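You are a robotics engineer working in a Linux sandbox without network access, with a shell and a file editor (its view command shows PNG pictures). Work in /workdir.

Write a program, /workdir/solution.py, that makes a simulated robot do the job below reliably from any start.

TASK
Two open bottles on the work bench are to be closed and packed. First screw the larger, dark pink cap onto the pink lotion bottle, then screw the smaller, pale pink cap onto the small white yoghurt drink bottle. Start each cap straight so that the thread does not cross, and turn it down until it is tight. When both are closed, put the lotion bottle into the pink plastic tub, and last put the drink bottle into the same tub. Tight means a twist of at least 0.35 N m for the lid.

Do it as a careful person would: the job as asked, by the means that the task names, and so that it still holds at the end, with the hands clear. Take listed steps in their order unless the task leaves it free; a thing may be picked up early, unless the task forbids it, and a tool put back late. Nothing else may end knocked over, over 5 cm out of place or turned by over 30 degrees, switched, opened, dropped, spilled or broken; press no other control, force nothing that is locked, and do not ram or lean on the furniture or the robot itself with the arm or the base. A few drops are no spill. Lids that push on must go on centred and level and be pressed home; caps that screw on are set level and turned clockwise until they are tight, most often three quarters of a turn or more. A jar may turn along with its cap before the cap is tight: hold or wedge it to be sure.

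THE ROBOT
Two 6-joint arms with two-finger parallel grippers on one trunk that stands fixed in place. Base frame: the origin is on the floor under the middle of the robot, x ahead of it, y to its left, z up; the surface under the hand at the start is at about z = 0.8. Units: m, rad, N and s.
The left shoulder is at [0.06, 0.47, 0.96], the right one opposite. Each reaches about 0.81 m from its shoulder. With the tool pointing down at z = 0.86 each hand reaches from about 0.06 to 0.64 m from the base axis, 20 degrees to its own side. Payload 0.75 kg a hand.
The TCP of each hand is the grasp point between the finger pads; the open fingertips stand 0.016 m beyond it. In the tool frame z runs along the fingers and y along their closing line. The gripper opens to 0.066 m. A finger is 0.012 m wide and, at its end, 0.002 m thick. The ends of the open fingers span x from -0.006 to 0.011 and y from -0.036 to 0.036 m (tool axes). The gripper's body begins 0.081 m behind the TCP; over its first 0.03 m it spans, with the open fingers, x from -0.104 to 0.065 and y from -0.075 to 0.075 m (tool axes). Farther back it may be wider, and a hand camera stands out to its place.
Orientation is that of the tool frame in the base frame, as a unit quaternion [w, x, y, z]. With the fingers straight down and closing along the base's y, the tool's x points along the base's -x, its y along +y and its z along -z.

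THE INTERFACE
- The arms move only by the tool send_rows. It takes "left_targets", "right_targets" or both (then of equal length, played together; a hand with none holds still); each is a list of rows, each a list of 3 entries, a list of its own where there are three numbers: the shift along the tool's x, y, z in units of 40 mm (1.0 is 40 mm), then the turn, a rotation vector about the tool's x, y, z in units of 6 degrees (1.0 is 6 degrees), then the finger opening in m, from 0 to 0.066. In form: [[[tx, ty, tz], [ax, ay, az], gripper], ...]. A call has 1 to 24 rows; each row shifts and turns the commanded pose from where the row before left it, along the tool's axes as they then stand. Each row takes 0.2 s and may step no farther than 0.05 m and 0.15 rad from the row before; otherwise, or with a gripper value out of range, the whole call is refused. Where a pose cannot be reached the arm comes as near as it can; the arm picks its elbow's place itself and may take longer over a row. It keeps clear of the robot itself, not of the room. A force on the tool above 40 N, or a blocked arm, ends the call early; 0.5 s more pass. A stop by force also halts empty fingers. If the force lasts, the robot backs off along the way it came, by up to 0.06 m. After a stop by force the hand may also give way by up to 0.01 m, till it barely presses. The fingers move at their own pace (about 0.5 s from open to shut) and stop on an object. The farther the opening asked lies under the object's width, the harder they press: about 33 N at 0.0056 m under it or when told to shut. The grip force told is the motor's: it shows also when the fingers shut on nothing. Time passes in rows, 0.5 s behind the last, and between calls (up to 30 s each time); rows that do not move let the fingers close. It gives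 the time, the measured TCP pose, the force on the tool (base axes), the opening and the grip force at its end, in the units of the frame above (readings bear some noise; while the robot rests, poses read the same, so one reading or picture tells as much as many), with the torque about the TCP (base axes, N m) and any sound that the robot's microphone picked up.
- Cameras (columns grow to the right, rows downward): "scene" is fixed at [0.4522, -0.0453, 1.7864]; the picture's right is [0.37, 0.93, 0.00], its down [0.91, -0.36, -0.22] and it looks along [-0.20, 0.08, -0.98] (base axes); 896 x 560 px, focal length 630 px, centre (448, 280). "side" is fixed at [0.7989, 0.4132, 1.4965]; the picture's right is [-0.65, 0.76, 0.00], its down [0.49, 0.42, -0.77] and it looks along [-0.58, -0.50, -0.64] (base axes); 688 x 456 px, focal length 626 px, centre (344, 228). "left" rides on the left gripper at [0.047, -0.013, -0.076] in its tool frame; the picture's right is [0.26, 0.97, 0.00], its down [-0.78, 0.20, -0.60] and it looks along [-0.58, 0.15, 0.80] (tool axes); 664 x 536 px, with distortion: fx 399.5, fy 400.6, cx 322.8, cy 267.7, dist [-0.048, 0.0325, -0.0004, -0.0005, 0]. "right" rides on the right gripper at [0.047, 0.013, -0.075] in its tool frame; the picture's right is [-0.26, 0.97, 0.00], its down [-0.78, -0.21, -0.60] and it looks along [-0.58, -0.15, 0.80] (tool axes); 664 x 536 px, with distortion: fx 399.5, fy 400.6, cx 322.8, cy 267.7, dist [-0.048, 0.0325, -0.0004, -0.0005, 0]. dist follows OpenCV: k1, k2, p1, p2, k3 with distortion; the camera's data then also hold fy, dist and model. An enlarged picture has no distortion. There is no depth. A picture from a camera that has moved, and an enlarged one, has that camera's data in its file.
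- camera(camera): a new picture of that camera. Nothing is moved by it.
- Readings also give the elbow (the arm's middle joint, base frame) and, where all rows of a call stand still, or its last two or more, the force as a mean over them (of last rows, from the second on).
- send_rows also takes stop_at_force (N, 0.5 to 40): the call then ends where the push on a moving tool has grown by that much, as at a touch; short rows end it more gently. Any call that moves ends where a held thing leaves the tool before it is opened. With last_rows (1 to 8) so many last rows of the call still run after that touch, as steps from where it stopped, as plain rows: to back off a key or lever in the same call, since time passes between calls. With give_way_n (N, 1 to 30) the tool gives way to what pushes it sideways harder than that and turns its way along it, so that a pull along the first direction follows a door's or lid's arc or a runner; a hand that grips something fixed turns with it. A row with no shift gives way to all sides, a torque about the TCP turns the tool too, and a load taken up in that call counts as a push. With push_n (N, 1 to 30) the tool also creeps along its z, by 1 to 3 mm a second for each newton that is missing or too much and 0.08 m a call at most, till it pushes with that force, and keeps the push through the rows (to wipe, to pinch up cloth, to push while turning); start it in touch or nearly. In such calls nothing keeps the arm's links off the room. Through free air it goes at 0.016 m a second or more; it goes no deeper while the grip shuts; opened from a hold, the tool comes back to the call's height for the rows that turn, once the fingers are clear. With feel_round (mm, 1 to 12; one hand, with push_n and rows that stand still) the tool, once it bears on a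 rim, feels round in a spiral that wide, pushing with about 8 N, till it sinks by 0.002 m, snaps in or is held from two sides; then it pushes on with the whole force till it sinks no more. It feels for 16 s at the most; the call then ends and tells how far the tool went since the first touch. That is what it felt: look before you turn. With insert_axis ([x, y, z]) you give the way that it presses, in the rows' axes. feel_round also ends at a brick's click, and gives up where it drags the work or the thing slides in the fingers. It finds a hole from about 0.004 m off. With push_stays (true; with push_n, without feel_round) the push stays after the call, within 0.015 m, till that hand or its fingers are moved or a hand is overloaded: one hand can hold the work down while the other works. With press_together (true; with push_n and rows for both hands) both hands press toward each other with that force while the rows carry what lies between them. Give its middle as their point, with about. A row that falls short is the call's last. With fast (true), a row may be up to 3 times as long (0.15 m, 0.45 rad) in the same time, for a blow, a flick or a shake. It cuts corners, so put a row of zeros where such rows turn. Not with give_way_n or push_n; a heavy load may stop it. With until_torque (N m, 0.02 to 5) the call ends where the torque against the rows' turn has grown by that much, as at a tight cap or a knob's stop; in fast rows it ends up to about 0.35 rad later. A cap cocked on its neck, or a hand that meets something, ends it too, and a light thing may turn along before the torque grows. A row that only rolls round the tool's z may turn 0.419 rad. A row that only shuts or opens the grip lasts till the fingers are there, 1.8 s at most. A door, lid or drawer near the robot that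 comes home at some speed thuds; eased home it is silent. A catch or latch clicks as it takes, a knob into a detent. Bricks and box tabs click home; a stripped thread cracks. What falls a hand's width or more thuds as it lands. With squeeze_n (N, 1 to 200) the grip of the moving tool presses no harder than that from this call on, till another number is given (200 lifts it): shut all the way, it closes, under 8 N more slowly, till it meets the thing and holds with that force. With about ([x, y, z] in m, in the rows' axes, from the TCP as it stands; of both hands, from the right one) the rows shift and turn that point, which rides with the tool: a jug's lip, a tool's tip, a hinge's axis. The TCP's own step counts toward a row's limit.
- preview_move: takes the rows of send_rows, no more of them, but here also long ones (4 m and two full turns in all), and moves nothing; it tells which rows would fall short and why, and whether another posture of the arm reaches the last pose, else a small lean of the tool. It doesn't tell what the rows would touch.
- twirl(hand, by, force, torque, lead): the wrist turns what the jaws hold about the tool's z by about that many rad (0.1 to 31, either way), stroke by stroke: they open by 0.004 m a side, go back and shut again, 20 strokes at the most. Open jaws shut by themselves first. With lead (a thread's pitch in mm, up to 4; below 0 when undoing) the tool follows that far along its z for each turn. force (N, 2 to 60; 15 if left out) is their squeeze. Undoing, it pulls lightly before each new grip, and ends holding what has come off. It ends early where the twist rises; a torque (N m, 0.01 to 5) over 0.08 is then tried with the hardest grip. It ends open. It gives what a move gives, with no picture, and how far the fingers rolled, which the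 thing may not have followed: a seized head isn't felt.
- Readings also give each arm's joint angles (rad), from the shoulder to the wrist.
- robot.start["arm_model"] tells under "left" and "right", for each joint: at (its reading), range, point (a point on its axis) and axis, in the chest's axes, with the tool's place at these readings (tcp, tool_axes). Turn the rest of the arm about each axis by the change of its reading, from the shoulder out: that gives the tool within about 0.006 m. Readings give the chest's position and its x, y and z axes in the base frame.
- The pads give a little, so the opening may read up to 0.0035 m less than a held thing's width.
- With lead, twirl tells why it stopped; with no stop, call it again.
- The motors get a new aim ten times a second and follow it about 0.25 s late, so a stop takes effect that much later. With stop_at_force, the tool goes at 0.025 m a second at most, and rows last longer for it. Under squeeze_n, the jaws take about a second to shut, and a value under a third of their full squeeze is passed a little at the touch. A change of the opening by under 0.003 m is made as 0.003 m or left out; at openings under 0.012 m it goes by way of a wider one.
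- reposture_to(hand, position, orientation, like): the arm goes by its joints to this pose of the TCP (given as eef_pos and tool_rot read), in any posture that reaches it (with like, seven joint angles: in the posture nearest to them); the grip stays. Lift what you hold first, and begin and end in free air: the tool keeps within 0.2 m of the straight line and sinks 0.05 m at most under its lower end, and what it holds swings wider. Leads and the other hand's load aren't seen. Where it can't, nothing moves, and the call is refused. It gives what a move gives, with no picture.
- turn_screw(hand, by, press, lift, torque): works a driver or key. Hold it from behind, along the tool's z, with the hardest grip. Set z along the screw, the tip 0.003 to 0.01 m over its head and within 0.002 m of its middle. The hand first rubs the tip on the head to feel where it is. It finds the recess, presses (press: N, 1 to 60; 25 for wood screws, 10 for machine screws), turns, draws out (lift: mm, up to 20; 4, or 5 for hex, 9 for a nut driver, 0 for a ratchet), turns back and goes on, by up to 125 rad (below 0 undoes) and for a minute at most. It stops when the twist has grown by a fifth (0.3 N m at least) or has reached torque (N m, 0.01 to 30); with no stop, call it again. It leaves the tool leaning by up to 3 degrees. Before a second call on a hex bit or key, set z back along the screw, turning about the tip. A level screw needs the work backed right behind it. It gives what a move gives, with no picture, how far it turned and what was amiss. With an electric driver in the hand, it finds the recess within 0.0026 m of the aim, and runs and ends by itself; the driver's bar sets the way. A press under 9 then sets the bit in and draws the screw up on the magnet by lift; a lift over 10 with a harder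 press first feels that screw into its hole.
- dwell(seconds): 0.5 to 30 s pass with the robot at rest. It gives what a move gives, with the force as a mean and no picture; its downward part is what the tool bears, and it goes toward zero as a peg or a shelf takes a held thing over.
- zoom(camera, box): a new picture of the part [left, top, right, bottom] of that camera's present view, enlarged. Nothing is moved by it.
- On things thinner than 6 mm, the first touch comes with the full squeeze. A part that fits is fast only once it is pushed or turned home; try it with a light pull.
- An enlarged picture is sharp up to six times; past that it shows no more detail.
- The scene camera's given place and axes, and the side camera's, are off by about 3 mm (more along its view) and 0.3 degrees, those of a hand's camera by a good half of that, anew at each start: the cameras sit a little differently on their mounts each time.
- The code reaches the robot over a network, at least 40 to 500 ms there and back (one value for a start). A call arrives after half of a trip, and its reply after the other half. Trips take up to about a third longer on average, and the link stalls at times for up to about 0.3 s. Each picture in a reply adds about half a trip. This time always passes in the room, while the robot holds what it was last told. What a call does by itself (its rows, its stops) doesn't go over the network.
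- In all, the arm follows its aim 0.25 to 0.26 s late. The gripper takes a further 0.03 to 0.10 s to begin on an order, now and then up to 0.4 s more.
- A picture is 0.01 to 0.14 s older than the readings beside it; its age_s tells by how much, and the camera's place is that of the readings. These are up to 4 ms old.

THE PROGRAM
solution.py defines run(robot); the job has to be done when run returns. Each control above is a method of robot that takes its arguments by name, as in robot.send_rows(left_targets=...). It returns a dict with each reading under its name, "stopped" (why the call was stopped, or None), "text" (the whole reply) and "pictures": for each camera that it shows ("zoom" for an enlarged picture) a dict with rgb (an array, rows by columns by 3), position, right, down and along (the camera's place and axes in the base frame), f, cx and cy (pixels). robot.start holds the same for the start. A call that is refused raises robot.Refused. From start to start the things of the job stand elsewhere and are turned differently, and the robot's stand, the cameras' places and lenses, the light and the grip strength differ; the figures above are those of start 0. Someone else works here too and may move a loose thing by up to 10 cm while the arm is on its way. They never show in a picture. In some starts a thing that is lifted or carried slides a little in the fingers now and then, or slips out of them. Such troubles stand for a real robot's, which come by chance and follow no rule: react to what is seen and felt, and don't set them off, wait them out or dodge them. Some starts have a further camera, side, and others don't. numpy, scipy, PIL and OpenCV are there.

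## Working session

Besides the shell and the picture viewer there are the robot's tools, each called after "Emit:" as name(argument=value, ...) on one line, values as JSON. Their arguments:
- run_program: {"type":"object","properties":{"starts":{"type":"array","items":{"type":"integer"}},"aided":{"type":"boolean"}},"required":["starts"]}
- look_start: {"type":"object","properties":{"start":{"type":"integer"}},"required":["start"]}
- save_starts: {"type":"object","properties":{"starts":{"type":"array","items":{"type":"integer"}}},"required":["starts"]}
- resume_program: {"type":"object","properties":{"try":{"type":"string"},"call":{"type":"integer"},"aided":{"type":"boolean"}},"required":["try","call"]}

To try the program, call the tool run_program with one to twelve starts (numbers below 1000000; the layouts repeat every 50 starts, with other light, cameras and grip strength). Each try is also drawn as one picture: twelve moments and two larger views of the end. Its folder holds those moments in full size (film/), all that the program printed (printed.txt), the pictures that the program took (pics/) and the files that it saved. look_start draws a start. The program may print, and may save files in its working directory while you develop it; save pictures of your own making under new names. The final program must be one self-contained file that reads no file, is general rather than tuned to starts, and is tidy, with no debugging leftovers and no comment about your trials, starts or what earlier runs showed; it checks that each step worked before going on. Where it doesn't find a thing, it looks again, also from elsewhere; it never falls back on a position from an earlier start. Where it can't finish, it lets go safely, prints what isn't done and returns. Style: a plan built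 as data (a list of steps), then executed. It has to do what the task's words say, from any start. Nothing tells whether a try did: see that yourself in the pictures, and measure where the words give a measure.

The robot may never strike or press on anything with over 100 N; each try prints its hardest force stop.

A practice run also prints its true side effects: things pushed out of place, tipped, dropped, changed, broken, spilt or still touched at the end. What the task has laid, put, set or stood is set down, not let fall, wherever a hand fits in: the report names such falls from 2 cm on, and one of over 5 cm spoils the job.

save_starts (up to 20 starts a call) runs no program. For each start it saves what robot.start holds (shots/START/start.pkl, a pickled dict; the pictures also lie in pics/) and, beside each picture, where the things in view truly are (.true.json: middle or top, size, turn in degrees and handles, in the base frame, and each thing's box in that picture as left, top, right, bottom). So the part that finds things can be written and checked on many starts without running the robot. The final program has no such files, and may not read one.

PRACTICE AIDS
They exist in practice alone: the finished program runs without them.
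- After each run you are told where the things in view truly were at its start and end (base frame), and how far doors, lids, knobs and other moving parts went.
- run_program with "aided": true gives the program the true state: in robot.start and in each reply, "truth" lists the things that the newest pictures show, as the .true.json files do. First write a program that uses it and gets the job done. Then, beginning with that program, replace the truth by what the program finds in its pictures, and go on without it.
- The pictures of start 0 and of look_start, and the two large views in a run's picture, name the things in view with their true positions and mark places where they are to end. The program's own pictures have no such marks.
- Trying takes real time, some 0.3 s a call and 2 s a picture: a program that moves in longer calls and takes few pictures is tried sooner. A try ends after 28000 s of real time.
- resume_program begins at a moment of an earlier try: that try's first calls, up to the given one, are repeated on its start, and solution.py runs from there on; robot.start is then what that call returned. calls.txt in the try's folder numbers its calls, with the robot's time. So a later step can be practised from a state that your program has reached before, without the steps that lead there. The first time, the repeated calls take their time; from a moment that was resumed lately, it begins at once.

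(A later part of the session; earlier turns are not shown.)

```bash
cd /workdir && cat src/50_arm.py src/60_world.py
```

```text
# ---------------------------------------------------------------- an arm

ROW_SHIFT, ROW_TURN, ROW_TIME, ROWS_A_CALL = 0.04, np.radians(6), 0.2, 24


def pose_read(reply, hand):
    w, x, y, z = reply[hand + "_tool_rot"]
    return frame(reply[hand + "_eef_pos"], Rotation.from_quat([x, y, z, w]).as_matrix())


def row(shift=(0, 0, 0), turn=(0, 0, 0), opening=FULL_OPENING):
    return [[float(s) / ROW_SHIFT for s in shift], [float(t) / ROW_TURN for t in turn], float(opening)]


def eased(length):
    """Shares of a way, row by row, that is so many full rows long, with a gentle start and end."""
    count = int(np.ceil(length)) + (2 if length > 1 else 0)
    paces = np.minimum(np.minimum(np.arange(count) + 1, count - np.arange(count)), 2)
    return np.cumsum(paces) / paces.sum() if count > 1 else np.ones(1)


def off_by(pose, goal):
    """The miss of a pose, where 1 is about as near as the arm comes."""
    miss = step_between(pose, goal)
    return max(np.linalg.norm(miss[:2]) / 0.0007, abs(miss[2]) / 0.0018, np.linalg.norm(miss[3:]) / 0.01)


class Arm:
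    """One arm: its readings, and where its tool and camera truly are."""

    def __init__(self, estimate, hand, start):
        self.hand, self.estimate = hand, estimate
        self.joints = Joints(estimate, hand)
        self.tool = Body(estimate, hand + " tool", Hand(hand, FULL_OPENING), self.joints, frame(), TOOL_SLACK)
        self.mount = inverse(pose_read(start, hand)) @ camera_pose(start["pictures"][hand])
        self.camera = Body(estimate, hand, None, self.tool, self.mount, HAND_CAMERA_ERROR)
        self.opening, self.load, self.calibrations = FULL_OPENING, None, 0
        self.take_readings(start)
        self.aim = self.joints.read

    def take_readings(self, reply):
        self.width = reply[self.hand + "_width"]
        self.force = np.array(reply[self.hand + "_force"])
        self.moment = np.array(reply[self.hand + "_moment"])
        self.tool.shape = Hand(self.hand, self.width)
        self.take_pose(pose_read(reply, self.hand), np.delete(reply[self.hand + "_joint angles"], 2))

    def take_pose(self, pose, joints):
        """Adopt a pose as read. The farther the arm has gone, the less is known of its slack."""
        weights = np.repeat((20, 2), 3)
        motions = joint_motions(self.hand, joints, pose[:3, 3]) * weights[:, None]
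        miss = step_between(links(self.hand, joints)[0], pose) * weights
        joints = joints + np.linalg.solve(motions.T @ motions + np.eye(6), motions.T @ miss)
        kept = np.exp(-np.linalg.norm((joints - self.joints.read) * (1, 1, 1, 0.5, 0.5, 0.3)) / 0.8)
        self.joints.read = joints
        self.tool.place = moved(frame(), kept * step_between(frame(), self.tool.place))
        self.estimate.fade(self.tool, kept, (1 - kept**2) * TOOL_SLACK)

    def pose(self):
        return self.tool.pose()

    def angles(self):
        return self.joints.read + self.joints.offsets

    def angles_for(self, pose, like=None):
        """True joint angles for a true pose, or None if the arm cannot take it."""
        angles = joints_for(self.hand, pose @ inverse(self.tool.place), self.angles() if like is None else like)
        return angles if angles is not None and within_limits(angles - self.joints.offsets) else None

    def pose_at(self, angles):
        return links(self.hand, angles)[0] @ self.tool.place

    def bones(self, angles):
        """Shoulder, elbow and wrist, after the foot of the arm's base."""
        pivots = links(self.hand, angles)[1]
        return np.array([pivots[0] - 0.13 * UP, *pivots[1:4]])

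    def softness(self, joints):
        """How far the command must lead each joint against gravity, and against friction."""
        tool, pivots, _ = links(self.hand, joints)
        wrist, tip = (np.linalg.norm((point - pivots[0])[:2]) for point in (pivots[3], tool[:3, 3]))
        shoulder = 0.035 * wrist + 0.02 * tip - 0.003
        return (np.array([0, -shoulder, -0.007, 0, -0.025 * (tip - wrist), 0]),
                np.array([0.0025, 0.005 + 0.45 * shoulder, 0.0075, 0.003, 0.004, 0.003]))

    def rows(self, path):
        """The rows that lead through a list of true joint angles, with the lead that the soft joints need."""
        joints = np.array([self.angles(), *path]) - self.joints.offsets
        lead, aims = self.aim - joints[0] - self.softness(joints[0])[0], [self.aim]
        for i in range(1, len(joints)):
            gravity, friction = self.softness(joints[i])
            way = joints[min(i + 2, len(joints) - 1)] - joints[i - 1]
            sense = np.sign(way) * (np.abs(way) > 0.0006)
            lead = np.where(sense, sense * np.maximum(friction, sense * lead * (np.abs(way) < 0.02)), lead)
            aims.append(joints[i] + gravity + lead)
        return self.rows_through(aims), aims[-1]

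    def rows_through(self, aims):
        rows = []
        for before, after in zip(aims, aims[1:]):
            size = step_between(links(self.hand, before)[0], links(self.hand, after)[0]).reshape(2, 3)
            parts = int((np.linalg.norm(size, axis=1) / (0.045, 0.135)).max()) + 1
            poses = [links(self.hand, aim)[0] for aim in np.linspace(before, after, parts + 1)]
            steps = [inverse(a) @ b for a, b in zip(poses, poses[1:])]
            rows += [row(step[:3, 3], turn_of(step[:3, :3]), self.opening) for step in steps]
        return rows

    def note_move(self, before, aim):
        """After a free move, each joint that has gone the way it was led sits at its friction's limit."""
        gravity, friction = self.softness(self.joints.read)
        lead, gone = aim - self.joints.read - gravity, self.joints.read - before
        self.aim = np.where(gone * np.sign(lead) > 0.004, self.joints.read + gravity + np.sign(lead) * friction, aim)


# ---------------------------------------------------------------- seeing the bench

SHAPES = {"tub": TUB, "lotion bottle": LOTION, "drink bottle": DRINK, "large cap": BIG_CAP, "small cap": SMALL_CAP}
SEARCHED = np.array([(0.2, -0.4), (0.76, 0.4)])


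class Bench:
    """The robot, the things of the job, and the looking for them."""

    def __init__(self, robot):
        self.robot, self.estimate = robot, Estimate()
        self.arms = {hand: Arm(self.estimate, hand, robot.start) for hand in SIDE}
        self.things = {name: Body(self.estimate, name, shape) for name, shape in SHAPES.items()}
        self.fixed = {name: picture for name, picture in robot.start["pictures"].items() if name not in SIDE}
        self.cameras = {name: Body(self.estimate, name, None, None, camera_pose(picture), FIXED_CAMERA_ERROR)
                        for name, picture in self.fixed.items()}
        self.cameras.update({hand: arm.camera for hand, arm in self.arms.items()})
        self.wood = dict.fromkeys(self.cameras, np.array([205, 180, 145], np.float32))
        for name, picture in robot.start["pictures"].items():
            self.view_of(name, picture)

    def known(self, *left_out):
        return [thing for thing in self.things.values() if thing.place is not None and thing not in left_out]

    def view_of(self, name, picture):
        """A view with the robot's own parts marked in it."""
        own = self.arms.get(name)
        if own:
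            own.take_pose(camera_pose(picture) @ inverse(own.mount), own.joints.read)
        view = View(picture, self.cameras[name], self.wood[name])
        self.wood[name] = view.wood
        if own and own.load is None and own.width > 0.05 and own.calibrations < 3:
            self.calibrate(own, view)
        for arm in self.arms.values():
            parts = arm.tool.shape.parts
            for part in parts[:2 * len(FINGER_BLOCKS)] if arm is own else parts:
                view.cover(outward(arm.pose(), part), 0.0007 if arm is own else 0.005)
            bones = arm.bones(arm.angles())
            ball = LINK_RADIUS * unit(np.array(list(itertools.product((-1, 0, 1), repeat=3))))
            for start, end in () if arm is own else zip(bones, bones[1:]):
                view.cover((np.linspace(start, end, 12)[:, None] + ball).reshape(-1, 3), 0.005)
        return view

    def calibrate(self, arm, view):
        """Learn how the hand's camera sits from where it shows the open fingers."""
        covariance = self.estimate.relative(arm.tool, arm.camera)[1]
        match = refine(view, arm.tool.shape, arm.pose(), [], arm.pose(), covariance, 5 if arm.calibrations else 16)
        if match.fit > 0.6:
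            self.estimate.correct(arm.tool, arm.camera, match.pose, match.covariance)
            arm.calibrations += 1
            view.pose = arm.camera.pose()
        return match

    def take_in(self, view, thing, match):
        if match.good:
            self.estimate.correct(thing, view.camera, match.pose, match.covariance)
            view.pose = view.camera.pose()
        return match

    def follow(self, view, thing):
        """Find a thing near where it is thought to be."""
        covariance = self.estimate.relative(thing, view.camera)[1]
        return self.take_in(view, thing, match_near(view, thing.shape, thing.pose(), covariance, self.known(thing)))

    def follow_all(self, view):
        """Find all known things in a view, the plainest first; gives a match for each."""
        shares = {thing: Outline(view, thing.shape, thing.pose(), self.known(thing), most=60).share
                  for thing in self.known()}
        order = sorted((thing for thing in shares if shares[thing] > 0.1), key=lambda thing: -shares[thing])
        matches = {thing: self.follow(view, thing) for thing in order}
        for i, thing in enumerate(order):
            if not matches[thing].good and any(matches[later].good for later in order[i:]):
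                matches[thing] = self.follow(view, thing)
        return matches

    def search(self, view, thing):
        """Look for a thing all over the bench; it stays unknown if the view does not show it."""
        shape, others = thing.shape, self.known(thing)
        tile, pitch = (0.14, 0.009) if shape is TUB else (0.07, 0.003)
        within = np.arange(-tile / 2, tile / 2, pitch)
        steps = np.array([(x, y, 0, 0, 0, 0) for x in within for y in within])
        candidates = []
        for x, y in itertools.product(*(np.arange(low + tile / 2, high, tile) for low, high in SEARCHED.T)):
            middle = np.array([x, y, BENCH + shape.height / 2])
            if not view.holds(view.project(middle + steps[:, :3])).any():
                continue
            blur = int(np.clip(round(pitch * view.focal[0] / np.linalg.norm(middle - view.eye)), 1, 10))
            for heading in np.arange(0, np.pi, np.pi / 20 if shape is TUB else np.pi):
                pose = frame((x, y, BENCH), about_z(heading))
                scores = promise(view, shape, pose, others, steps, blur)
                candidates.append((scores.max(), moved(pose, steps[scores.argmax()]), blur))
        matches = []
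        for _, pose, blur in sorted(candidates, key=lambda candidate: -candidate[0])[:5]:
            thing.settle(None, pose, ON_BENCH)
            covariance = self.estimate.relative(thing, view.camera)[1]
            matches.append((refine(view, shape, pose, others, pose, covariance, 1.5 * blur + 2), pose))
        matches = [(match, pose) for match, pose in matches if match.good and match.outline.share > 0.4]
        match, pose = max(matches, key=lambda m: m[0].fit * m[0].paint, default=(None, None))
        thing.settle(None, pose, ON_BENCH)
        return match and self.take_in(view, thing, match)
```

```bash
cd /workdir && cat src/70_motion.py
```

```text
    # ------------------------------------------------------------ looking

    def look(self, arm):
        """Take a picture with a hand's camera and find the known things in it."""
        return self.follow_all(self.view_of(arm.hand, self.robot.camera(camera=arm.hand)["pictures"][arm.hand]))

    def sight(self, arm, *needed):
        """Look with a hand's camera, and make sure of the things that are needed."""
        view = self.view_of(arm.hand, self.robot.camera(camera=arm.hand)["pictures"][arm.hand])
        matches = self.follow_all(view)
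        for thing in needed:
            if thing not in matches or not matches[thing].good:
                self.doubt(thing, 4)
                if not self.follow(view, thing).good:
                    raise Trouble(f"the {thing.name} is not where it was")

    def doubt(self, thing, scale=1.0):
        """Allow for a thing having been nudged on the bench, or having slid in the fingers or on its neck."""
        self.estimate.fade(thing, 1.0, scale**2 * thing.play)

    def zoom(self, name, points):
        """A view from a fixed camera that is enlarged round some points; None if it does not show them."""
        whole = View(self.fixed[name], self.cameras[name], self.wood[name])
        pixels = whole.project(points)
        low, high = np.maximum(pixels.min(0), 0), np.minimum(pixels.max(0), whole.size)
        if np.any(high - low < 12):
            return None
        return self.view_of(name, self.robot.zoom(camera=name, box=[int(v) for v in (*low, *high)])["pictures"]["zoom"])

    # ------------------------------------------------------------ room to move

    def clearance(self, arm, angles, ignored=(), hand=None):
        """The least distance of an arm with its load, at these joint angles, from the stand and the things."""
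        hand, pose = hand or arm.tool.shape, arm.pose_at(angles)
        points, radii = self.bulk(arm, angles, hand)
        least = np.hypot(np.maximum(points[:, 0] - STAND_FRONT, 0), np.maximum(points[:, 2] - radii - STAND_TOP, 0)).min()
        for thing in self.known(*ignored, *self.riding(arm)):
            local = inward(thing.pose(), points)
            near = np.hypot(local[:, 0], local[:, 1]) < thing.shape.radius + 0.08
            least = (thing.shape.distance(local[near]) - radii[near]).min(initial=least)
            if thing.shape is TUB and least < 0.02:
                least = min(least, hand.distance(inward(pose, outward(thing.pose(), TUB_RIM))).min())
        return least

    def freedom(self, arm, angles):
        """The same, but also from the bench and the other arm."""
        points, radii = self.bulk(arm, angles, arm.tool.shape)
        other = self.other(arm)
        local = inward(other.pose(), points)
        near = np.linalg.norm(local + 0.1 * UP, axis=1) < 0.22
        start, end = other.bones(other.angles())[2:]
        along = np.clip((points - start) @ (end - start) / FOREARM**2, 0, 1)[:, None]
        return min((other.tool.shape.distance(local[near]) - radii[near]).min(initial=self.clearance(arm, angles)),
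                   (np.linalg.norm(points - start - along * (end - start), axis=1) - radii).min() - LINK_RADIUS,
                   (points[:, 2] - radii).min() - BENCH)

    def bulk(self, arm, angles, hand):
        """Points of the hand, its load and the forearm, and the radius round each."""
        pose = arm.pose_at(angles)
        points = np.vstack([outward(pose, hand.hull())]
                           + [outward(pose @ inverse(arm.pose()) @ thing.pose(), thing.shape.hull())
                              for thing in self.riding(arm)])
        return (np.vstack([points, np.linspace(*arm.bones(angles)[2:], 16)]),
                np.r_[np.zeros(len(points)), np.full(16, LINK_RADIUS)])

    def riding(self, arm):
        return [thing for thing in self.known() if self.carrier(thing) is arm]

    def other(self, arm):
        return next(other for other in self.arms.values() if other is not arm)

    def carrier(self, thing):
        """The arm that a thing rides on, if any."""
        while thing.parent is not None and thing in self.things.values():
            thing = thing.parent
        return next((arm for arm in self.arms.values() if arm.tool is thing), None)

    # ------------------------------------------------------------ moving

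    def take(self, reply):
        for arm in self.arms.values():
            arm.take_readings(reply)
        return reply

    def send(self, arm, rows, **options):
        for first in range(0, len(rows), ROWS_A_CALL):
            reply = self.take(self.robot.send_rows(**{arm.hand + "_targets": rows[first:first + ROWS_A_CALL]}, **options))
            if reply["stopped"] or "out of reach" in reply["text"]:
                arm.aim = arm.joints.read
                return reply["stopped"] or "out of reach"
        return None

    def drive(self, arm, path, **options):
        """Move through a list of true joint angles; tells why the arm stopped, if it did."""
        before, (rows, aim) = arm.joints.read, arm.rows(path)
        stopped = self.send(arm, rows, **options)
        if not stopped:
            arm.note_move(before, aim)
        return stopped

    def reposture(self, arm, angles):
        """Move by the joints, as is needed where the wrist straightens on the way."""
        joints = angles - arm.joints.offsets
        aim = joints + arm.softness(joints)[0]
        pose = links(arm.hand, aim)[0]
        x, y, z, w = Rotation.from_matrix(pose[:3, :3]).as_quat()
        reply = self.take(self.robot.reposture_to(hand=arm.hand, position=pose[:3, 3].tolist(),
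                                                  orientation=[w, x, y, z], like=np.insert(aim, 2, 0).tolist()))
        arm.aim = arm.joints.read if reply["stopped"] else aim
        return reply["stopped"]

    def set_fingers(self, arm, opening, **options):
        arm.opening = float(np.clip(opening, 0, FULL_OPENING))
        return self.send(arm, [row(opening=arm.opening)], **options)

    def roll(self, arm, angle, pace, **options):
        """Turn the hand about its own axis, clockwise as seen from behind, by `pace` a row."""
        count = int(abs(angle) / pace) + 1
        arm.aim = arm.aim - SIDE[arm.hand] * angle * np.eye(6)[5]
        return self.send(arm, [row(turn=(0, 0, angle / count), opening=arm.opening)] * count, **options)

    def rest(self, arm, sinking=0.0):
        """Take back the command's lead, so that the soft joints do not creep on, or only downward."""
        gravity, friction = arm.softness(arm.joints.read)
        aim = arm.joints.read + gravity + sinking * friction * np.eye(6)[1]
        rows, arm.aim = arm.rows_through([arm.aim, aim]), aim
        return self.send(arm, rows)

    def straight_path(self, arm, goal, speed, like=None):
        """True joint angles, row by row, that take the tool straight to a pose; None if out of reach."""
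        angles = arm.angles() if like is None else like
        start = arm.pose_at(angles)
        step, path = step_between(start, goal), []
        for share in eased(max(np.linalg.norm(step[:3]), 0.25 * np.linalg.norm(step[3:])) / (speed * ROW_TIME)):
            angles = arm.angles_for(moved(start, share * step), angles)
            if angles is None:
                return None
            path.append(angles)
        return path

    def slide(self, arm, goal, speed=0.08, **options):
        """Move the tool straight to a pose."""
        path = self.straight_path(arm, goal, speed)
        if path is None:
            raise Trouble(f"the {arm.hand} arm does not reach that far")
        return self.drive(arm, path, **options)

    def reach(self, arm, goal, speed=0.08, leeway=1.0):
        """Move straight to a pose, and make up for what the soft joints leave undone."""
        for _ in range(5):
            if self.slide(arm, goal, speed):
                raise Trouble(f"the {arm.hand} arm was stopped on its way")
            if off_by(arm.pose(), goal) < leeway:
                break

    def leg(self, arm, start, end):
        """True joint angles, row by row, evenly from one posture to another."""
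        sweep = joint_motions(arm.hand, (start + end) / 2, arm.pose_at(start)[:3, 3]) @ (end - start)
        length = max(np.linalg.norm(sweep * np.repeat((1, 0.3), 3)) / 0.03, np.abs(end - start).sum() / 0.22)
        return [start + share * (end - start) for share in eased(length)] if length > 0.01 else []

    def route(self, arm, goal):
        """Legs that lead through free air to the goal angles, over things where need be."""
        start, lift = arm.angles(), np.array([0, -1, 0, 0, 1, 0])
        lifts = sorted(itertools.product((0, 0.1, 0.2, 0.35, 0.5), repeat=2), key=sum)
        detours = [[start + first * lift, *between, goal + last * lift]
                   for between in ([], [PARKED]) for first, last in lifts]
        ends = [(arm.pose_at(angles)[:3, 3], self.freedom(arm, angles) - 0.002) for angles in (start, goal)]

        def free(angles, margin):
            place = arm.pose_at(angles)[:3, 3]
            return self.freedom(arm, angles) > min(margin, *(room + 0.25 * np.linalg.norm(place - end)
                                                               for end, room in ends))

        for margin, vias in itertools.product((0.04, 0.025, 0.012), detours):
            corners = [start, *np.clip(vias, JOINT_LOW, JOINT_HIGH), goal]
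            legs = [self.leg(arm, a, b) for a, b in zip(corners, corners[1:])]
            if all(free(angles, margin) for leg in legs for angles in leg):
                return [leg for leg in legs if leg]
        raise Trouble(f"no free way for the {arm.hand} arm")

    def fly(self, arm, pose):
        """Go through free air to a pose."""
        angles = arm.angles_for(pose, PARKED)
        if angles is None:
            raise Trouble(f"the {arm.hand} arm does not reach that far")
        self.travel(arm, angles)

    def travel(self, arm, goal):
        """Go through free air to the goal angles."""
        for _ in range(4):
            for leg in self.route(arm, goal):
                wrist = np.array([arm.angles(), *leg])[:, 4] - arm.joints.offsets[4]
                straightens = wrist.min() < 0.15 and wrist.max() > -0.15
                if self.reposture(arm, leg[-1]) if straightens else self.drive(arm, leg):
                    break
            if np.abs(step_between(arm.pose(), arm.pose_at(goal)) * np.repeat((1, 0.15), 3)).max() < 0.018:
                return
        raise Trouble(f"the {arm.hand} arm does not get where it should")



    def come_to(self, arm, goal, needed, leeway=1.0):
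        """Go to a pose that is worked out anew after each look, till a look bears it out."""
        for _ in range(4):
            self.reach(arm, goal(), leeway=leeway)
            self.sight(arm, *needed)
            if off_by(arm.pose(), goal()) < 1.5 * leeway:
                return
        if off_by(arm.pose(), goal()) > 3 * leeway:
            raise Trouble(f"the {arm.hand} hand does not come near enough to its place")
```

```bash
cd /workdir && cat src/80_plan.py
```

```text
# ---------------------------------------------------------------- where the hands can work

@dataclass(frozen=True)
class Closure:
    """A bottle with its cap, and the hand that turns the cap. Heights count from the bottle's foot."""
    bottle: str
    cap: str
    capper: str
    waist: float        # where the other hand holds the bottle
    home: float         # the cap's lower edge when it is screwed home
    fingers: float      # the fingertips' height while they turn the cap
    spare: float        # the fingertips' height over the bench as they take the cap

    @property
    def holder(self):
        return "right" if self.capper == "left" else "left"


LOTION_CLOSURE = Closure("lotion bottle", "large cap", "left", waist=0.066, home=0.1, fingers=0.103, spare=0.005)
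DRINK_CLOSURE = Closure("drink bottle", "small cap", "right", waist=0.063, home=0.095, fingers=0.092, spare=0.0015)
CLOSURES = (LOTION_CLOSURE, DRINK_CLOSURE)

FULL_REACH = 0.597
ROOM = 0.008
PAD = np.array([0.003, 0.0, 0.011])
HOLDING_LEAN, HOLDING_PAD = np.radians(83), np.array([0.0, 0.0, 0.007])
HOLDING_APPROACH = ((0.058, 0.035), (0.045, 0.0), (0.0, 0.0))
WORK_SPOTS = [np.array([x, y, BENCH]) for x in np.arange(0.27, 0.46, 0.02) for y in np.arange(-0.22, 0.21, 0.02)]
TUB_SPOTS = [np.array([end * x, y, TUB.floor])
             for end in (1, -1) for x in (0.014, 0.021, 0.028, 0.035, 0.042) for y in (0, -0.008, 0.008)]


@contextmanager
def supposing(thing, place):
    """Let a thing stand elsewhere for a thought's length."""
    before, thing.parent, thing.place = (thing.parent, thing.place), None, place
    try:
        yield
    finally:
        thing.parent, thing.place = before


def bearing(hand, pose):
    x, y, _ = pose[:3, 3] - shoulder_of(hand)
    return np.arctan2(y, x)


def grip_on(pose, height, axes, pad):
    """The tool's pose that puts a point of the hand at a height on the axis of a thing."""
    axes = turned(np.cross(UP, pose[:3, 2])) @ axes
    return frame(outward(pose, UP * height) - axes @ pad, axes)


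def backed(pose, back, up=0.0):
    return moved(pose, UP * up - pose[:3, 2] * back)


def cap_grip(arm, pose, height, roll, off_axis=0.0):
    """Fingers straight down, with their tips at a height on a thing."""
    return grip_on(pose, height, pointing(bearing(arm.hand, pose), 0, roll), np.array([off_axis, 0, FINGERTIP]))


def side_grip(pose, height, heading):
    return grip_on(pose, height, pointing(heading, HOLDING_LEAN), HOLDING_PAD)


def top_of(bench, closure):
    """Where a bottle is carried: the height and the width of its cap, or else of its neck."""
    bottle, cap = bench.things[closure.bottle], bench.things[closure.cap]
    if cap.parent is bottle:
        return closure.home + 0.63 * cap.shape.height, 2 * cap.shape.radius
    return bottle.shape.height - 0.004, 2 * bottle.shape.profile[-1, 0]


def top_grip(bench, closure, pose, heading, lean):
    return grip_on(pose, top_of(bench, closure)[0], pointing(heading, lean), PAD)


def parts_of(bench, closure):
    """The bottle, and its cap if that is on it."""
    bottle, cap = bench.things[closure.bottle], bench.things[closure.cap]
    return [bottle, cap] if cap.parent is bottle else [bottle]


def room_at(bench, arm, poses, opening, ignored):
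    """The least clearance at some poses; below zero if the arm cannot take one of them well."""
    postures = [arm.angles_for(pose, PARKED) if wrist_reach(arm.hand, pose) < FULL_REACH else None for pose in poses]
    if any(angles is None or abs(angles[4] - arm.joints.offsets[4]) < 0.2 for angles in postures):
        return -1.0
    hand = Hand(arm.hand, opening)
    return min(bench.clearance(arm, angles, ignored, hand) for angles in postures)


def roomiest(choices, room_of, ample=0.02):
    """The first choice with ample room, or else the roomiest that has enough, or else None."""
    best, most = None, ROOM
    for choice in choices:
        room = room_of(choice)
        if room > most:
            best, most = choice, room
        if room > ample:
            break
    return best


def fanned(step, widest):
    """Angles to both sides, the smallest first."""
    return [0.0] + [sign * angle for angle in np.arange(step, widest + step / 2, step) for sign in (1, -1)]


def taking_roll(bench, closure):
    """The hand's roll for taking the cap off the bench."""
    arm, cap = bench.arms[closure.capper], bench.things[closure.cap]
    return roomiest(fanned(0.2, 2.6), lambda roll: room_at(
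        bench, arm, [cap_grip(arm, cap.pose(), closure.spare + up, roll) for up in (0, 0.03, 0.06)],
        2 * cap.shape.radius + 0.018, [cap]))


def holding_heading(bench, closure):
    """The heading from which the other hand comes to hold the bottle."""
    arm, pose = bench.arms[closure.holder], bench.things[closure.bottle].pose()
    return roomiest([bearing(arm.hand, pose) + angle for angle in fanned(0.15, 0.9)], lambda heading: room_at(
        bench, arm, [backed(side_grip(pose, closure.waist, heading), *way) for way in HOLDING_APPROACH],
        FULL_OPENING, parts_of(bench, closure)))


def workable(bench, closure):
    """Whether both hands have the room and the reach to close the bottle where it stands."""
    arm, bottle, cap = bench.arms[closure.capper], bench.things[closure.bottle], bench.things[closure.cap]
    poses = [cap_grip(arm, bottle.pose(), bottle.shape.height + 0.045, 0.0)]
    poses += [cap_grip(arm, bottle.pose(), closure.fingers, roll) for roll in np.linspace(-2.4, 2.4, 7)]
    with supposing(cap, None):
        if room_at(bench, arm, poses, 0.052, [bottle]) < ROOM or holding_heading(bench, closure) is None:
            return False
    return cap.parent is not None or taking_roll(bench, closure) is not None


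def lifting_heading(bench, closure, arm, lean):
    """The heading from which a leaning hand takes the bottle by its top."""
    pose, opening = bench.things[closure.bottle].pose(), top_of(bench, closure)[1] + 0.018
    return roomiest([bearing(arm.hand, pose) + angle for angle in fanned(0.25, 1.0)], lambda heading: room_at(
        bench, arm, [backed(top_grip(bench, closure, pose, heading, lean), *way) for way in ((0, 0), (0, 0.02), (0.05, 0.02))],
        opening, parts_of(bench, closure)))


@dataclass
class Shift:
    """How a bottle is carried just over the bench to another spot."""
    closure: Closure
    arm: Arm
    lean: float
    heading: float
    spot: np.ndarray


def way_to(bench, closure, spot):
    """A shift of a bottle straight to a spot, or None if there is no room for one."""
    bottle = bench.things[closure.bottle]
    parts, start = parts_of(bench, closure), bottle.pose()[:3, 3]
    places = [frame(point) for point in np.linspace(start, spot, int(np.linalg.norm(spot - start) / 0.02) + 2)]
    hull = np.vstack([outward(place, bottle.shape.hull()) for place in places[1:]])
    if any(thing.shape.distance(inward(thing.pose(), hull)).min() < 1.5 * ROOM for thing in bench.known(*parts)):
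        return None
    for lean, arm in itertools.product(np.radians((15, 25, 35, 45)), bench.arms.values()):
        heading = lifting_heading(bench, closure, arm, lean)
        if heading is not None and room_at(bench, arm, [backed(top_grip(bench, closure, place, heading, lean), 0, 0.008)
                                                        for place in places], 0.05, parts) > ROOM:
            return Shift(closure, arm, lean, heading, spot)
    return None


def helpful_shift(bench, closures, suits):
    """The shortest shift of one of these bottles after which the bench suits, or None."""
    for closure in closures:
        bottle = bench.things[closure.bottle]
        for spot in sorted(WORK_SPOTS, key=lambda spot: np.linalg.norm(spot - bottle.pose()[:3, 3])):
            with supposing(bottle, frame(spot)):
                if not suits():
                    continue
                safely = all(with_offset(bottle, spot + offset, suits) for offset in on_circle(0.008, 0, CIRCLE[::40]))
            shift = safely and way_to(bench, closure, spot)
            if shift:
                return shift
    return None


def with_offset(bottle, spot, suits):
    with supposing(bottle, frame(spot)):
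        return suits()


@dataclass
class Stowing:
    """How a bottle goes into the tub: to which spot in it, and how far over the floor it is let go."""
    cost: float
    arm: Arm
    spot: np.ndarray
    heading: float
    lean: float
    gap: float


def least_lean(hand, point, heading):
    """How far the hand must lean toward a heading for its pads to reach a point; 90 degrees if no lean will do."""
    leans = np.linspace(0, np.pi / 2, 91)
    wrists = point - (HAND_LENGTH + PAD[2]) * on_circle(np.sin(leans), -np.cos(leans), heading)
    return leans[np.linalg.norm(wrists - shoulder_of(hand), axis=1) < FULL_REACH - 0.002].min(initial=np.pi / 2)


def stowing_at(bench, closure, spot, taken):
    """The gentlest way to stand a bottle on a spot in the tub, beside the bottles on the spots taken.

    Far out, the hand has to lean so much that the rim keeps it from bringing the bottle quite down.
    """
    tub, (height, width) = bench.things["tub"].pose(), top_of(bench, closure)
    place, stands = frame(outward(tub, spot)), bench.things[closure.bottle].pose()
    ways = []
    for arm in bench.arms.values():
        hull = Hand(arm.hand, width + 0.007).hull()
        hull = hull[hull[:, 2] > -0.1]
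        fetching = least_lean(arm.hand, outward(stands, UP * (height + 0.02)), bearing(arm.hand, stands))
        for angle in fanned(0.1, 0.8):
            heading = bearing(arm.hand, place) + angle
            needed = least_lean(arm.hand, outward(place, UP * (height + 0.01)), heading)
            for lean in {needed, max(needed, fetching)}:
                if lean < 1.05:
                    points = inward(tub, outward(grip_on(place, height, pointing(heading, lean), PAD), hull))
                    gap, wide_gap = (headroom_lacking(points, taken, margin) for margin in (0.004, 0.011))
                    cost = (gap + 0.3 * (wide_gap - gap) + 0.001 * abs(angle) + 0.1 * abs(spot[1])
                            + 0.004 * (lean < fetching))
                    ways.append(Stowing(cost, arm, spot, heading, lean, gap))
    return min(ways, key=lambda way: way.cost, default=None)


def headroom_lacking(points, taken, margin):
    """How far points in the tub's frame must rise to keep a margin from its rim and the bottles in it."""
    beside = [(np.abs(TUB.beside(points * (1, 1, 0) + UP * TUB.height) + TUB.wall / 2) - TUB.wall / 2, TUB.height)]
    beside += [(np.linalg.norm((points - spot)[:, :2], axis=1) - BIG_CAP.radius, 0.125) for spot in taken]
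    return max((top + np.sqrt(margin**2 - np.maximum(side[side < margin], 0) ** 2) - points[side < margin, 2]).max(initial=0)
               for side, top in beside)


def best_stowing(bench, closures, taken):
    """The gentlest way for the first of some bottles, with a thought for those that follow."""
    ways = [stowing_at(bench, closures[0], spot, taken) for spot in TUB_SPOTS
            if all(np.linalg.norm((spot - other)[:2]) > 0.055 for other in taken)]
    best = None
    for way in sorted(filter(None, ways), key=lambda way: way.cost):
        if closures[1:] and (best is None or way.cost < best.cost):
            following = best_stowing(bench, closures[1:], [*taken, way.spot])
            way.cost = np.hypot(way.cost, following.cost if following else 1.0)
        if best is None or way.cost < best.cost:
            best = way
    return best
```

```bash
cd /workdir && cat src/90_steps.py dev.py solution.py
```

```text
# ---------------------------------------------------------------- taking and letting go

def cast(bench, closure):
    """The arm that turns, the arm that holds, the bottle and the cap."""
    return (bench.arms[closure.capper], bench.arms[closure.holder],
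            bench.things[closure.bottle], bench.things[closure.cap])


def shut_on(bench, arm, thing, width):
    bench.rest(arm)
    bench.set_fingers(arm, 0.0)
    if not width - 0.006 < arm.width < width + 0.001:
        raise Trouble(f"the {arm.hand} hand has missed the {thing.name}")
    arm.load = thing


def grip(bench, arm, thing, height, width):
    """Shut the fingers on a thing at a height of it; from then on it rides with the hand."""
    shut_on(bench, arm, thing, width)
    place = inverse(arm.pose()) @ thing.pose()
    axis, between = unit(place[:3, 2] * (1, 0, 1)), outward(place, UP * height) * (1, 0, 1)
    play = lever(-axis * height) @ IN_FINGERS @ lever(-axis * height).T
    thing.settle(arm.tool, frame(between - axis * height, turned(np.cross(place[:3, 2], axis)) @ place[:3, :3]), play, play)


def let_go(bench, arm, opening, level=BENCH):
    """Open the fingers; what rode with the hand then stands on that level."""
    bench.rest(arm)
    bench.set_fingers(arm, opening)
    thing, arm.load = arm.load, None
    if thing and thing.parent is arm.tool:
        thing.settle(None, frame((*thing.pose()[:2, 3], level)), SET_DOWN)


def survey(bench):
    """With both arms out of the way, find all things that are not in a hand."""
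    for arm in bench.arms.values():
        bench.travel(arm, PARKED)
    view = bench.zoom("scene", np.array(list(itertools.product((0.22, 0.7), (-0.3, 0.3), (0.8, 0.9)))))
    for thing in bench.known():
        bench.doubt(thing)
    matches = bench.follow_all(view)
    for thing in bench.things.values():
        if thing.parent is None and not (thing in matches and matches[thing].good):
            bench.search(view, thing)
    for thing in bench.things.values():
        if thing.place is None:
            raise Trouble(f"the {thing.name} is not to be seen")


def look_over(bench, arm, thing, heading):
    """Look at a thing from above and behind, which also tells where the hand truly is."""
    point = thing.pose()[:3, 3] * (1, 1, 0) + on_circle(-0.12, BENCH + 0.21, heading)
    bench.fly(arm, frame(point, pointing(heading, max(0.3, least_lean(arm.hand, point, heading) + 0.1))))
    bench.doubt(thing)
    bench.sight(arm, thing)


def lift_bottle(bench, closure, arm, heading, lean):
    """Take a bottle by its top and lift it just off the bench."""
    parts, (height, width) = parts_of(bench, closure), top_of(bench, closure)
    bottle = parts[0]

    def near(back, up):
        return lambda: backed(top_grip(bench, closure, bottle.pose(), heading, lean), back, up)

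    look_over(bench, arm, bottle, heading)
    bench.set_fingers(arm, width + 0.018)
    bench.fly(arm, near(0.05, 0.02)())
    bench.sight(arm, bottle)
    bench.come_to(arm, near(0.015, 0.008), [bottle], leeway=2)
    bench.come_to(arm, near(0, 0), [bottle])
    grip(bench, arm, bottle, height, width)
    bench.reach(arm, moved(arm.pose(), UP * 0.008), leeway=2)
    bench.sight(arm, bottle)


def carrying(arm, place, axes):
    """The tool's pose, with about these axes, that gives its load a place and the axis of that place."""
    held = arm.load.place
    for _ in range(2):
        axes = turned(np.cross(axes @ held[:3, 2], place[:3, 2])) @ axes
    return frame(place[:3, 3] - axes @ held[:3, 3], axes)


def set_down(bench, arm, spot):
    """Lower the load upright onto a spot of the bench, let go and draw back."""
    thing = arm.load
    bench.slide(arm, carrying(arm, frame(spot - UP * 0.003), arm.pose()[:3, :3]), speed=0.02)
    let_go(bench, arm, arm.width + 0.018)
    bench.slide(arm, backed(arm.pose(), 0.05, 0.02))
    bench.sight(arm, thing)


def shift_bottle(bench, shift):
    arm, bottle = shift.arm, bench.things[shift.closure.bottle]
    lift_bottle(bench, shift.closure, arm, shift.heading, shift.lean)
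    axes = pointing(shift.heading, shift.lean)
    bench.reach(arm, carrying(arm, frame(shift.spot + UP * 0.008), axes), speed=0.04, leeway=4)
    bench.doubt(bottle)
    bench.sight(arm, bottle)
    set_down(bench, arm, shift.spot)
    bench.travel(arm, PARKED)


def arrange(bench, closure, suits):
    """Shift bottles, closed ones by choice, till the bench suits."""
    bottle = bench.things[closure.bottle]
    others = [other for other in CLOSURES if other is not closure and not packed(bench, other)]
    order = sorted([closure, *others], key=lambda each: not closed(bench, each))

    def apart():
        return all(np.linalg.norm(step_between(bottle.pose(), bench.things[other.bottle].pose())[:3]) > 0.2
                   for other in others)

    for _ in range(3):
        if suits():
            return
        shift = helpful_shift(bench, order, suits) or (not apart() and helpful_shift(bench, others, apart))
        if not shift:
            break
        shift_bottle(bench, shift)
    if not suits():
        raise Trouble(f"there is no room to work on the {bottle.name}")


# ---------------------------------------------------------------- closing a bottle

FIRST_ROLL = -2.5
SNUG, TIGHT = 0.2, 0.55


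def make_room(bench, closure):
    arrange(bench, closure, lambda: workable(bench, closure))


def take_cap(bench, closure):
    arm, _, bottle, cap = cast(bench, closure)
    roll, width = taking_roll(bench, closure), 2 * cap.shape.radius
    if roll is None:
        raise Trouble(f"there is no room to take the {cap.name}")

    def over(up):
        return lambda: cap_grip(arm, cap.pose(), closure.spare + up, roll, off_axis=0.001)

    bench.set_fingers(arm, width + 0.018)
    bench.fly(arm, over(0.15)())
    bench.doubt(cap)
    bench.sight(arm, cap)
    bench.come_to(arm, over(0.03), [cap], leeway=2)
    bench.come_to(arm, over(0), [cap])
    grip(bench, arm, cap, cap.shape.height / 2, width)
    bench.slide(arm, moved(arm.pose(), UP * 0.05))
    bench.sight(arm, cap)


def hold_bottle(bench, closure):
    capper, arm, bottle, _ = cast(bench, closure)
    aside = frame((0.3, bottle.pose()[1, 3] + 0.2 * SIDE[capper.hand], BENCH + 0.1))
    if capper.load:
        bench.fly(capper, cap_grip(capper, aside, 0, 0))
    heading = holding_heading(bench, closure)
    if heading is None:
        raise Trouble(f"there is no room to hold the {bottle.name}")
    far, near, there = (lambda way=way: backed(side_grip(bottle.pose(), closure.waist, heading), *way)
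                        for way in HOLDING_APPROACH)
    bench.set_fingers(arm, FULL_OPENING)
    look_over(bench, arm, bottle, heading)
    bench.fly(arm, far())
    bench.sight(arm, bottle)
    bench.come_to(arm, near, [bottle], leeway=2)
    bench.come_to(arm, there, [bottle])
    grip(bench, arm, bottle, closure.waist, 2 * bottle.shape.radius)
    bench.rest(arm, sinking=0.7)
    bench.sight(arm, bottle)


def cap_on_neck(bottle, cap):
    """How high on the bottle the cap's lower edge is, and how far the cap is out of level."""
    place = inverse(bottle.pose()) @ cap.pose()
    return place[2, 3], tilt_of(place)


def set_cap(bench, closure):
    arm, holder, bottle, cap = cast(bench, closure)
    rim = bottle.shape.height

    def at(height):
        return lambda: carrying(arm, bottle.pose() @ frame(UP * height),
                                pointing(bearing(arm.hand, bottle.pose()), 0, FIRST_ROLL))

    bench.fly(arm, at(rim + 0.035)())
    for _ in range(3):
        bench.doubt(cap, 2)
        bench.sight(arm, cap, bottle)
        bench.come_to(arm, at(rim + 0.006), [cap, bottle])
        bench.slide(arm, at(closure.home - 0.002)(), speed=0.02)
        bench.doubt(cap)
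        bench.doubt(bottle)
        bench.sight(arm, cap, bottle)
        height, tilt = cap_on_neck(bottle, cap)
        if height < rim - 0.003 and tilt < np.radians(3):
            cap.settle(bottle, frame(UP * height), ON_NECK, ON_NECK)
            return
        bench.reach(arm, at(rim + 0.012)(), leeway=2)
    raise Trouble(f"the {cap.name} does not go onto the neck")


def regrip_cap(bench, closure, roll):
    """Take the cap on its neck squarely, with the hand at this roll."""
    arm, _, bottle, cap = cast(bench, closure)

    def there():
        return cap_grip(arm, bottle.pose(), closure.fingers, roll)

    bench.roll(arm, SIDE[arm.hand] * (arm.angles() - arm.angles_for(there()))[5], 0.4)
    bench.come_to(arm, there, [cap])
    shut_on(bench, arm, cap, 2 * cap.shape.radius)


def check_cap(bench, closure):
    """Let go of the cap and see from both hands whether it is down and level."""
    arm, holder, bottle, cap = cast(bench, closure)
    let_go(bench, arm, 2 * cap.shape.radius + 0.014)
    bench.slide(arm, moved(arm.pose(), UP * 0.025))
    bench.doubt(cap)
    bench.doubt(bottle)
    bench.sight(arm, cap, bottle)
    bench.sight(holder, bottle)
    height, tilt = cap_on_neck(bottle, cap)
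    return height < closure.home + 0.0015 and tilt < np.radians(3)


def run_down(bench, closure):
    arm, _, _, cap = cast(bench, closure)
    for _ in range(4):
        if arm.load is None:
            regrip_cap(bench, closure, FIRST_ROLL)
        stroke = JOINT_HIGH[5] - 0.15 + SIDE[arm.hand] * arm.joints.read[5]
        if bench.roll(arm, stroke, 0.12, until_torque=SNUG):
            break
        let_go(bench, arm, 2 * cap.shape.radius + 0.014)
    if not check_cap(bench, closure):
        raise Trouble(f"the {cap.name} has not gone down level")


def tighten(bench, closure):
    arm, holder, _, cap = cast(bench, closure)
    regrip_cap(bench, closure, -1.0)
    for _ in range(25):
        bench.roll(arm, 0.03, 0.04)
        print("   twist", arm.moment[2], holder.moment[2])
        if arm.moment[2] > TIGHT:
            break
    check_cap(bench, closure)


def release_bottle(bench, closure):
    capper, arm, bottle, _ = cast(bench, closure)
    bench.slide(capper, moved(capper.pose(), UP * 0.02))
    bench.travel(capper, PARKED)
    let_go(bench, arm, FULL_OPENING)
    for back, up in ((0.045, 0.002), (0.013, 0.035)):
        bench.slide(arm, backed(arm.pose(), back, up))
    bench.travel(arm, PARKED)


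def closed(bench, closure):
    return bench.things[closure.cap].parent is bench.things[closure.bottle]


def packed(bench, closure):
    return False
"dev harness: counts calls, keeps overlays and checkpoints"
import core, pickle, os, cv2, time, traceback
from dbg import *
class Rec:
    def __init__(s,robot,n=0):
        s._r=robot; s.start=robot.start; s.Refused=robot.Refused; s.n=n; s.truth=robot.start.get('truth'); s.last=robot.start; s.pics=[]; s.verbose=False
    def __getattr__(s,name):
        f=getattr(s._r,name)
        def call(**k):
            r=f(**k); s.n+=1
            if r.get('truth'): s.truth=r['truth']
            if 'left_eef_pos' in r: s.last=r
            if r.get('stopped'): print(f'  [{s.n}] STOP',r['stopped'])
            extra=[l for l in r.get('text','').split('\n') if l and not l.startswith(('left_','right_','time_s','chest','left joints','right joints'))]
            if extra and name not in('camera','zoom'): print(f'  [{s.n}] TEXT',' | '.join(extra)[:400])
            return r
        return call
def watch(rec):
    os.makedirs('ov',exist_ok=True)
    fa=core.Bench.follow_all; vo=core.Bench.view_of; se=core.Bench.search
    def view_of(b,name,pic):
        v=vo(b,name,pic); v.tag=f'{rec.n:03d}_{name}'; v.M={}; return v
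    def note(v,M):
        v.M.update(M); cv2.imwrite(f'ov/{v.tag}.jpg',draw(v,v.M.values(),1,text=v.tag))
    def follow_all(b,v,*a,**k):
        M=fa(b,v,*a,**k); note(v,M); print(f'  {v.tag}',' '.join(f'{t.name[:3]}:{say(m)}' for t,m in M.items()),rel(b)); return M
    def search(b,v,t,*a,**k):
        m=se(b,v,t,*a,**k); note(v,{t:m}); print(f'  {v.tag} search {t.name} {say(m)}',t.pose()[:3,3]*1000 if m else ''); return m
    core.Bench.view_of=view_of; core.Bench.follow_all=follow_all; core.Bench.search=search
def save(b,name,extra=None):
    r=b.robot; b.robot=None; pickle.dump((b,r.n,extra),open(f'ck_{name}.pkl','wb')); b.robot=r; print(f'CHECKPOINT {name} call {r.n}')
def load(robot,run,name):
    b,n,extra=pickle.load(open(glob.glob(f'/workdir/runs/{run}*/ck_{name}.pkl')[0],'rb')); b.robot=Rec(robot,n); watch(b.robot); return b,extra
def fresh(robot):
    rec=Rec(robot); watch(rec); return core.Bench(rec)
def err(a,b): s=step_between(b,a); return np.r_[s[:3]*1000,np.degrees(s[3:])]
def truth(b,*names):
    for t in b.robot.truth or []:
        if any(n in t['name'] for n in names) and 'centre' in t: print('   TRUE',{k:v for k,v in t.items() if k not in('box',)})
def tr(b,*names):
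    out=[]
    for t in b.robot.truth or []:
        if 'centre' in t and 'size' in t and any(n in t['name'] for n in names):
            if t['name']=='lid' and t['foot_top_z'][0]<0.83 and len(names)>1: continue
            ex={k:v for k,v in t.items() if k not in('box','name','centre','size','yaw','tilt','foot_top_z')}
            out.append(f"{t['name'][:3]} {t['centre'][0]*1e3:.0f},{t['centre'][1]*1e3:.0f},{t['foot_top_z'][0]*1e3:.0f} y{t['yaw']:.0f} t{t['tilt']} {ex or ''}")
    return ' | '.join(out)

def rel(b):
    "estimated and true place of a cap over its bottle"
    out=''
    for c in core.CLOSURES:
        bot,cap=b.things[c.bottle],b.things[c.cap]
        if bot.place is None or cap.place is None or b.carrier(bot) is None: continue
        e=(cap.pose()[:3,3]-outward(bot.pose(),UP*bot.shape.height))*1e3
        if np.abs(e).max()>70: continue
        T=[t for t in b.robot.truth or [] if 'centre' in t and 'size' in t]
        tb=[t for t in T if t['name'].startswith('lot' if c.bottle[0]=='l' else 'yog')]; tc=[t for t in T if t['name']=='lid' and (max(t['size'])>0.036)==(c.bottle[0]=='l')]
        out+=f' est {e.round(1)} t{np.degrees(core.cap_on_neck(bot,cap)[1]):.1f} bt{np.degrees(tilt_of(bot.pose())):.1f}'
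        if tb and tc: out+=f" true {(np.array([*tc[0]['centre'][:2],tc[0]['foot_top_z'][0]])-[*tb[0]['centre'][:2],tb[0]['foot_top_z'][0]+bot.shape.height])*1e3} ct{tc[0]['tilt']} bt{tb[0]['tilt']} bz{tb[0]['foot_top_z'][0]*1e3:.0f}"
    return out
import sys; sys.path.insert(0,'/workdir')
from dev import *
def run(robot):
    b,_=load(robot,'019','hold_bottled'); sys.stdout=open('log.txt','w',buffering=1)
    c=DRINK_CLOSURE
    arm, holder, bottle, cap = cast(b, c); rim=bottle.shape.height
    def at(height): return lambda: carrying(arm, bottle.pose() @ frame(UP * height), pointing(bearing(arm.hand, bottle.pose()), 0, FIRST_ROLL))
    def both(): b.look(arm); b.look(holder)
    b.fly(arm, at(rim + 0.035)()); b.doubt(cap,2); both()
    for h in (0.018,0.006,0.006,0.002,-0.003,-0.01):
        b.reach(arm,at(rim+h)()) if h>0 else b.slide(arm,at(rim+h)(),speed=0.02)
        print('h',h,err(arm.pose(),at(rim+h)()),arm.force); both()
```

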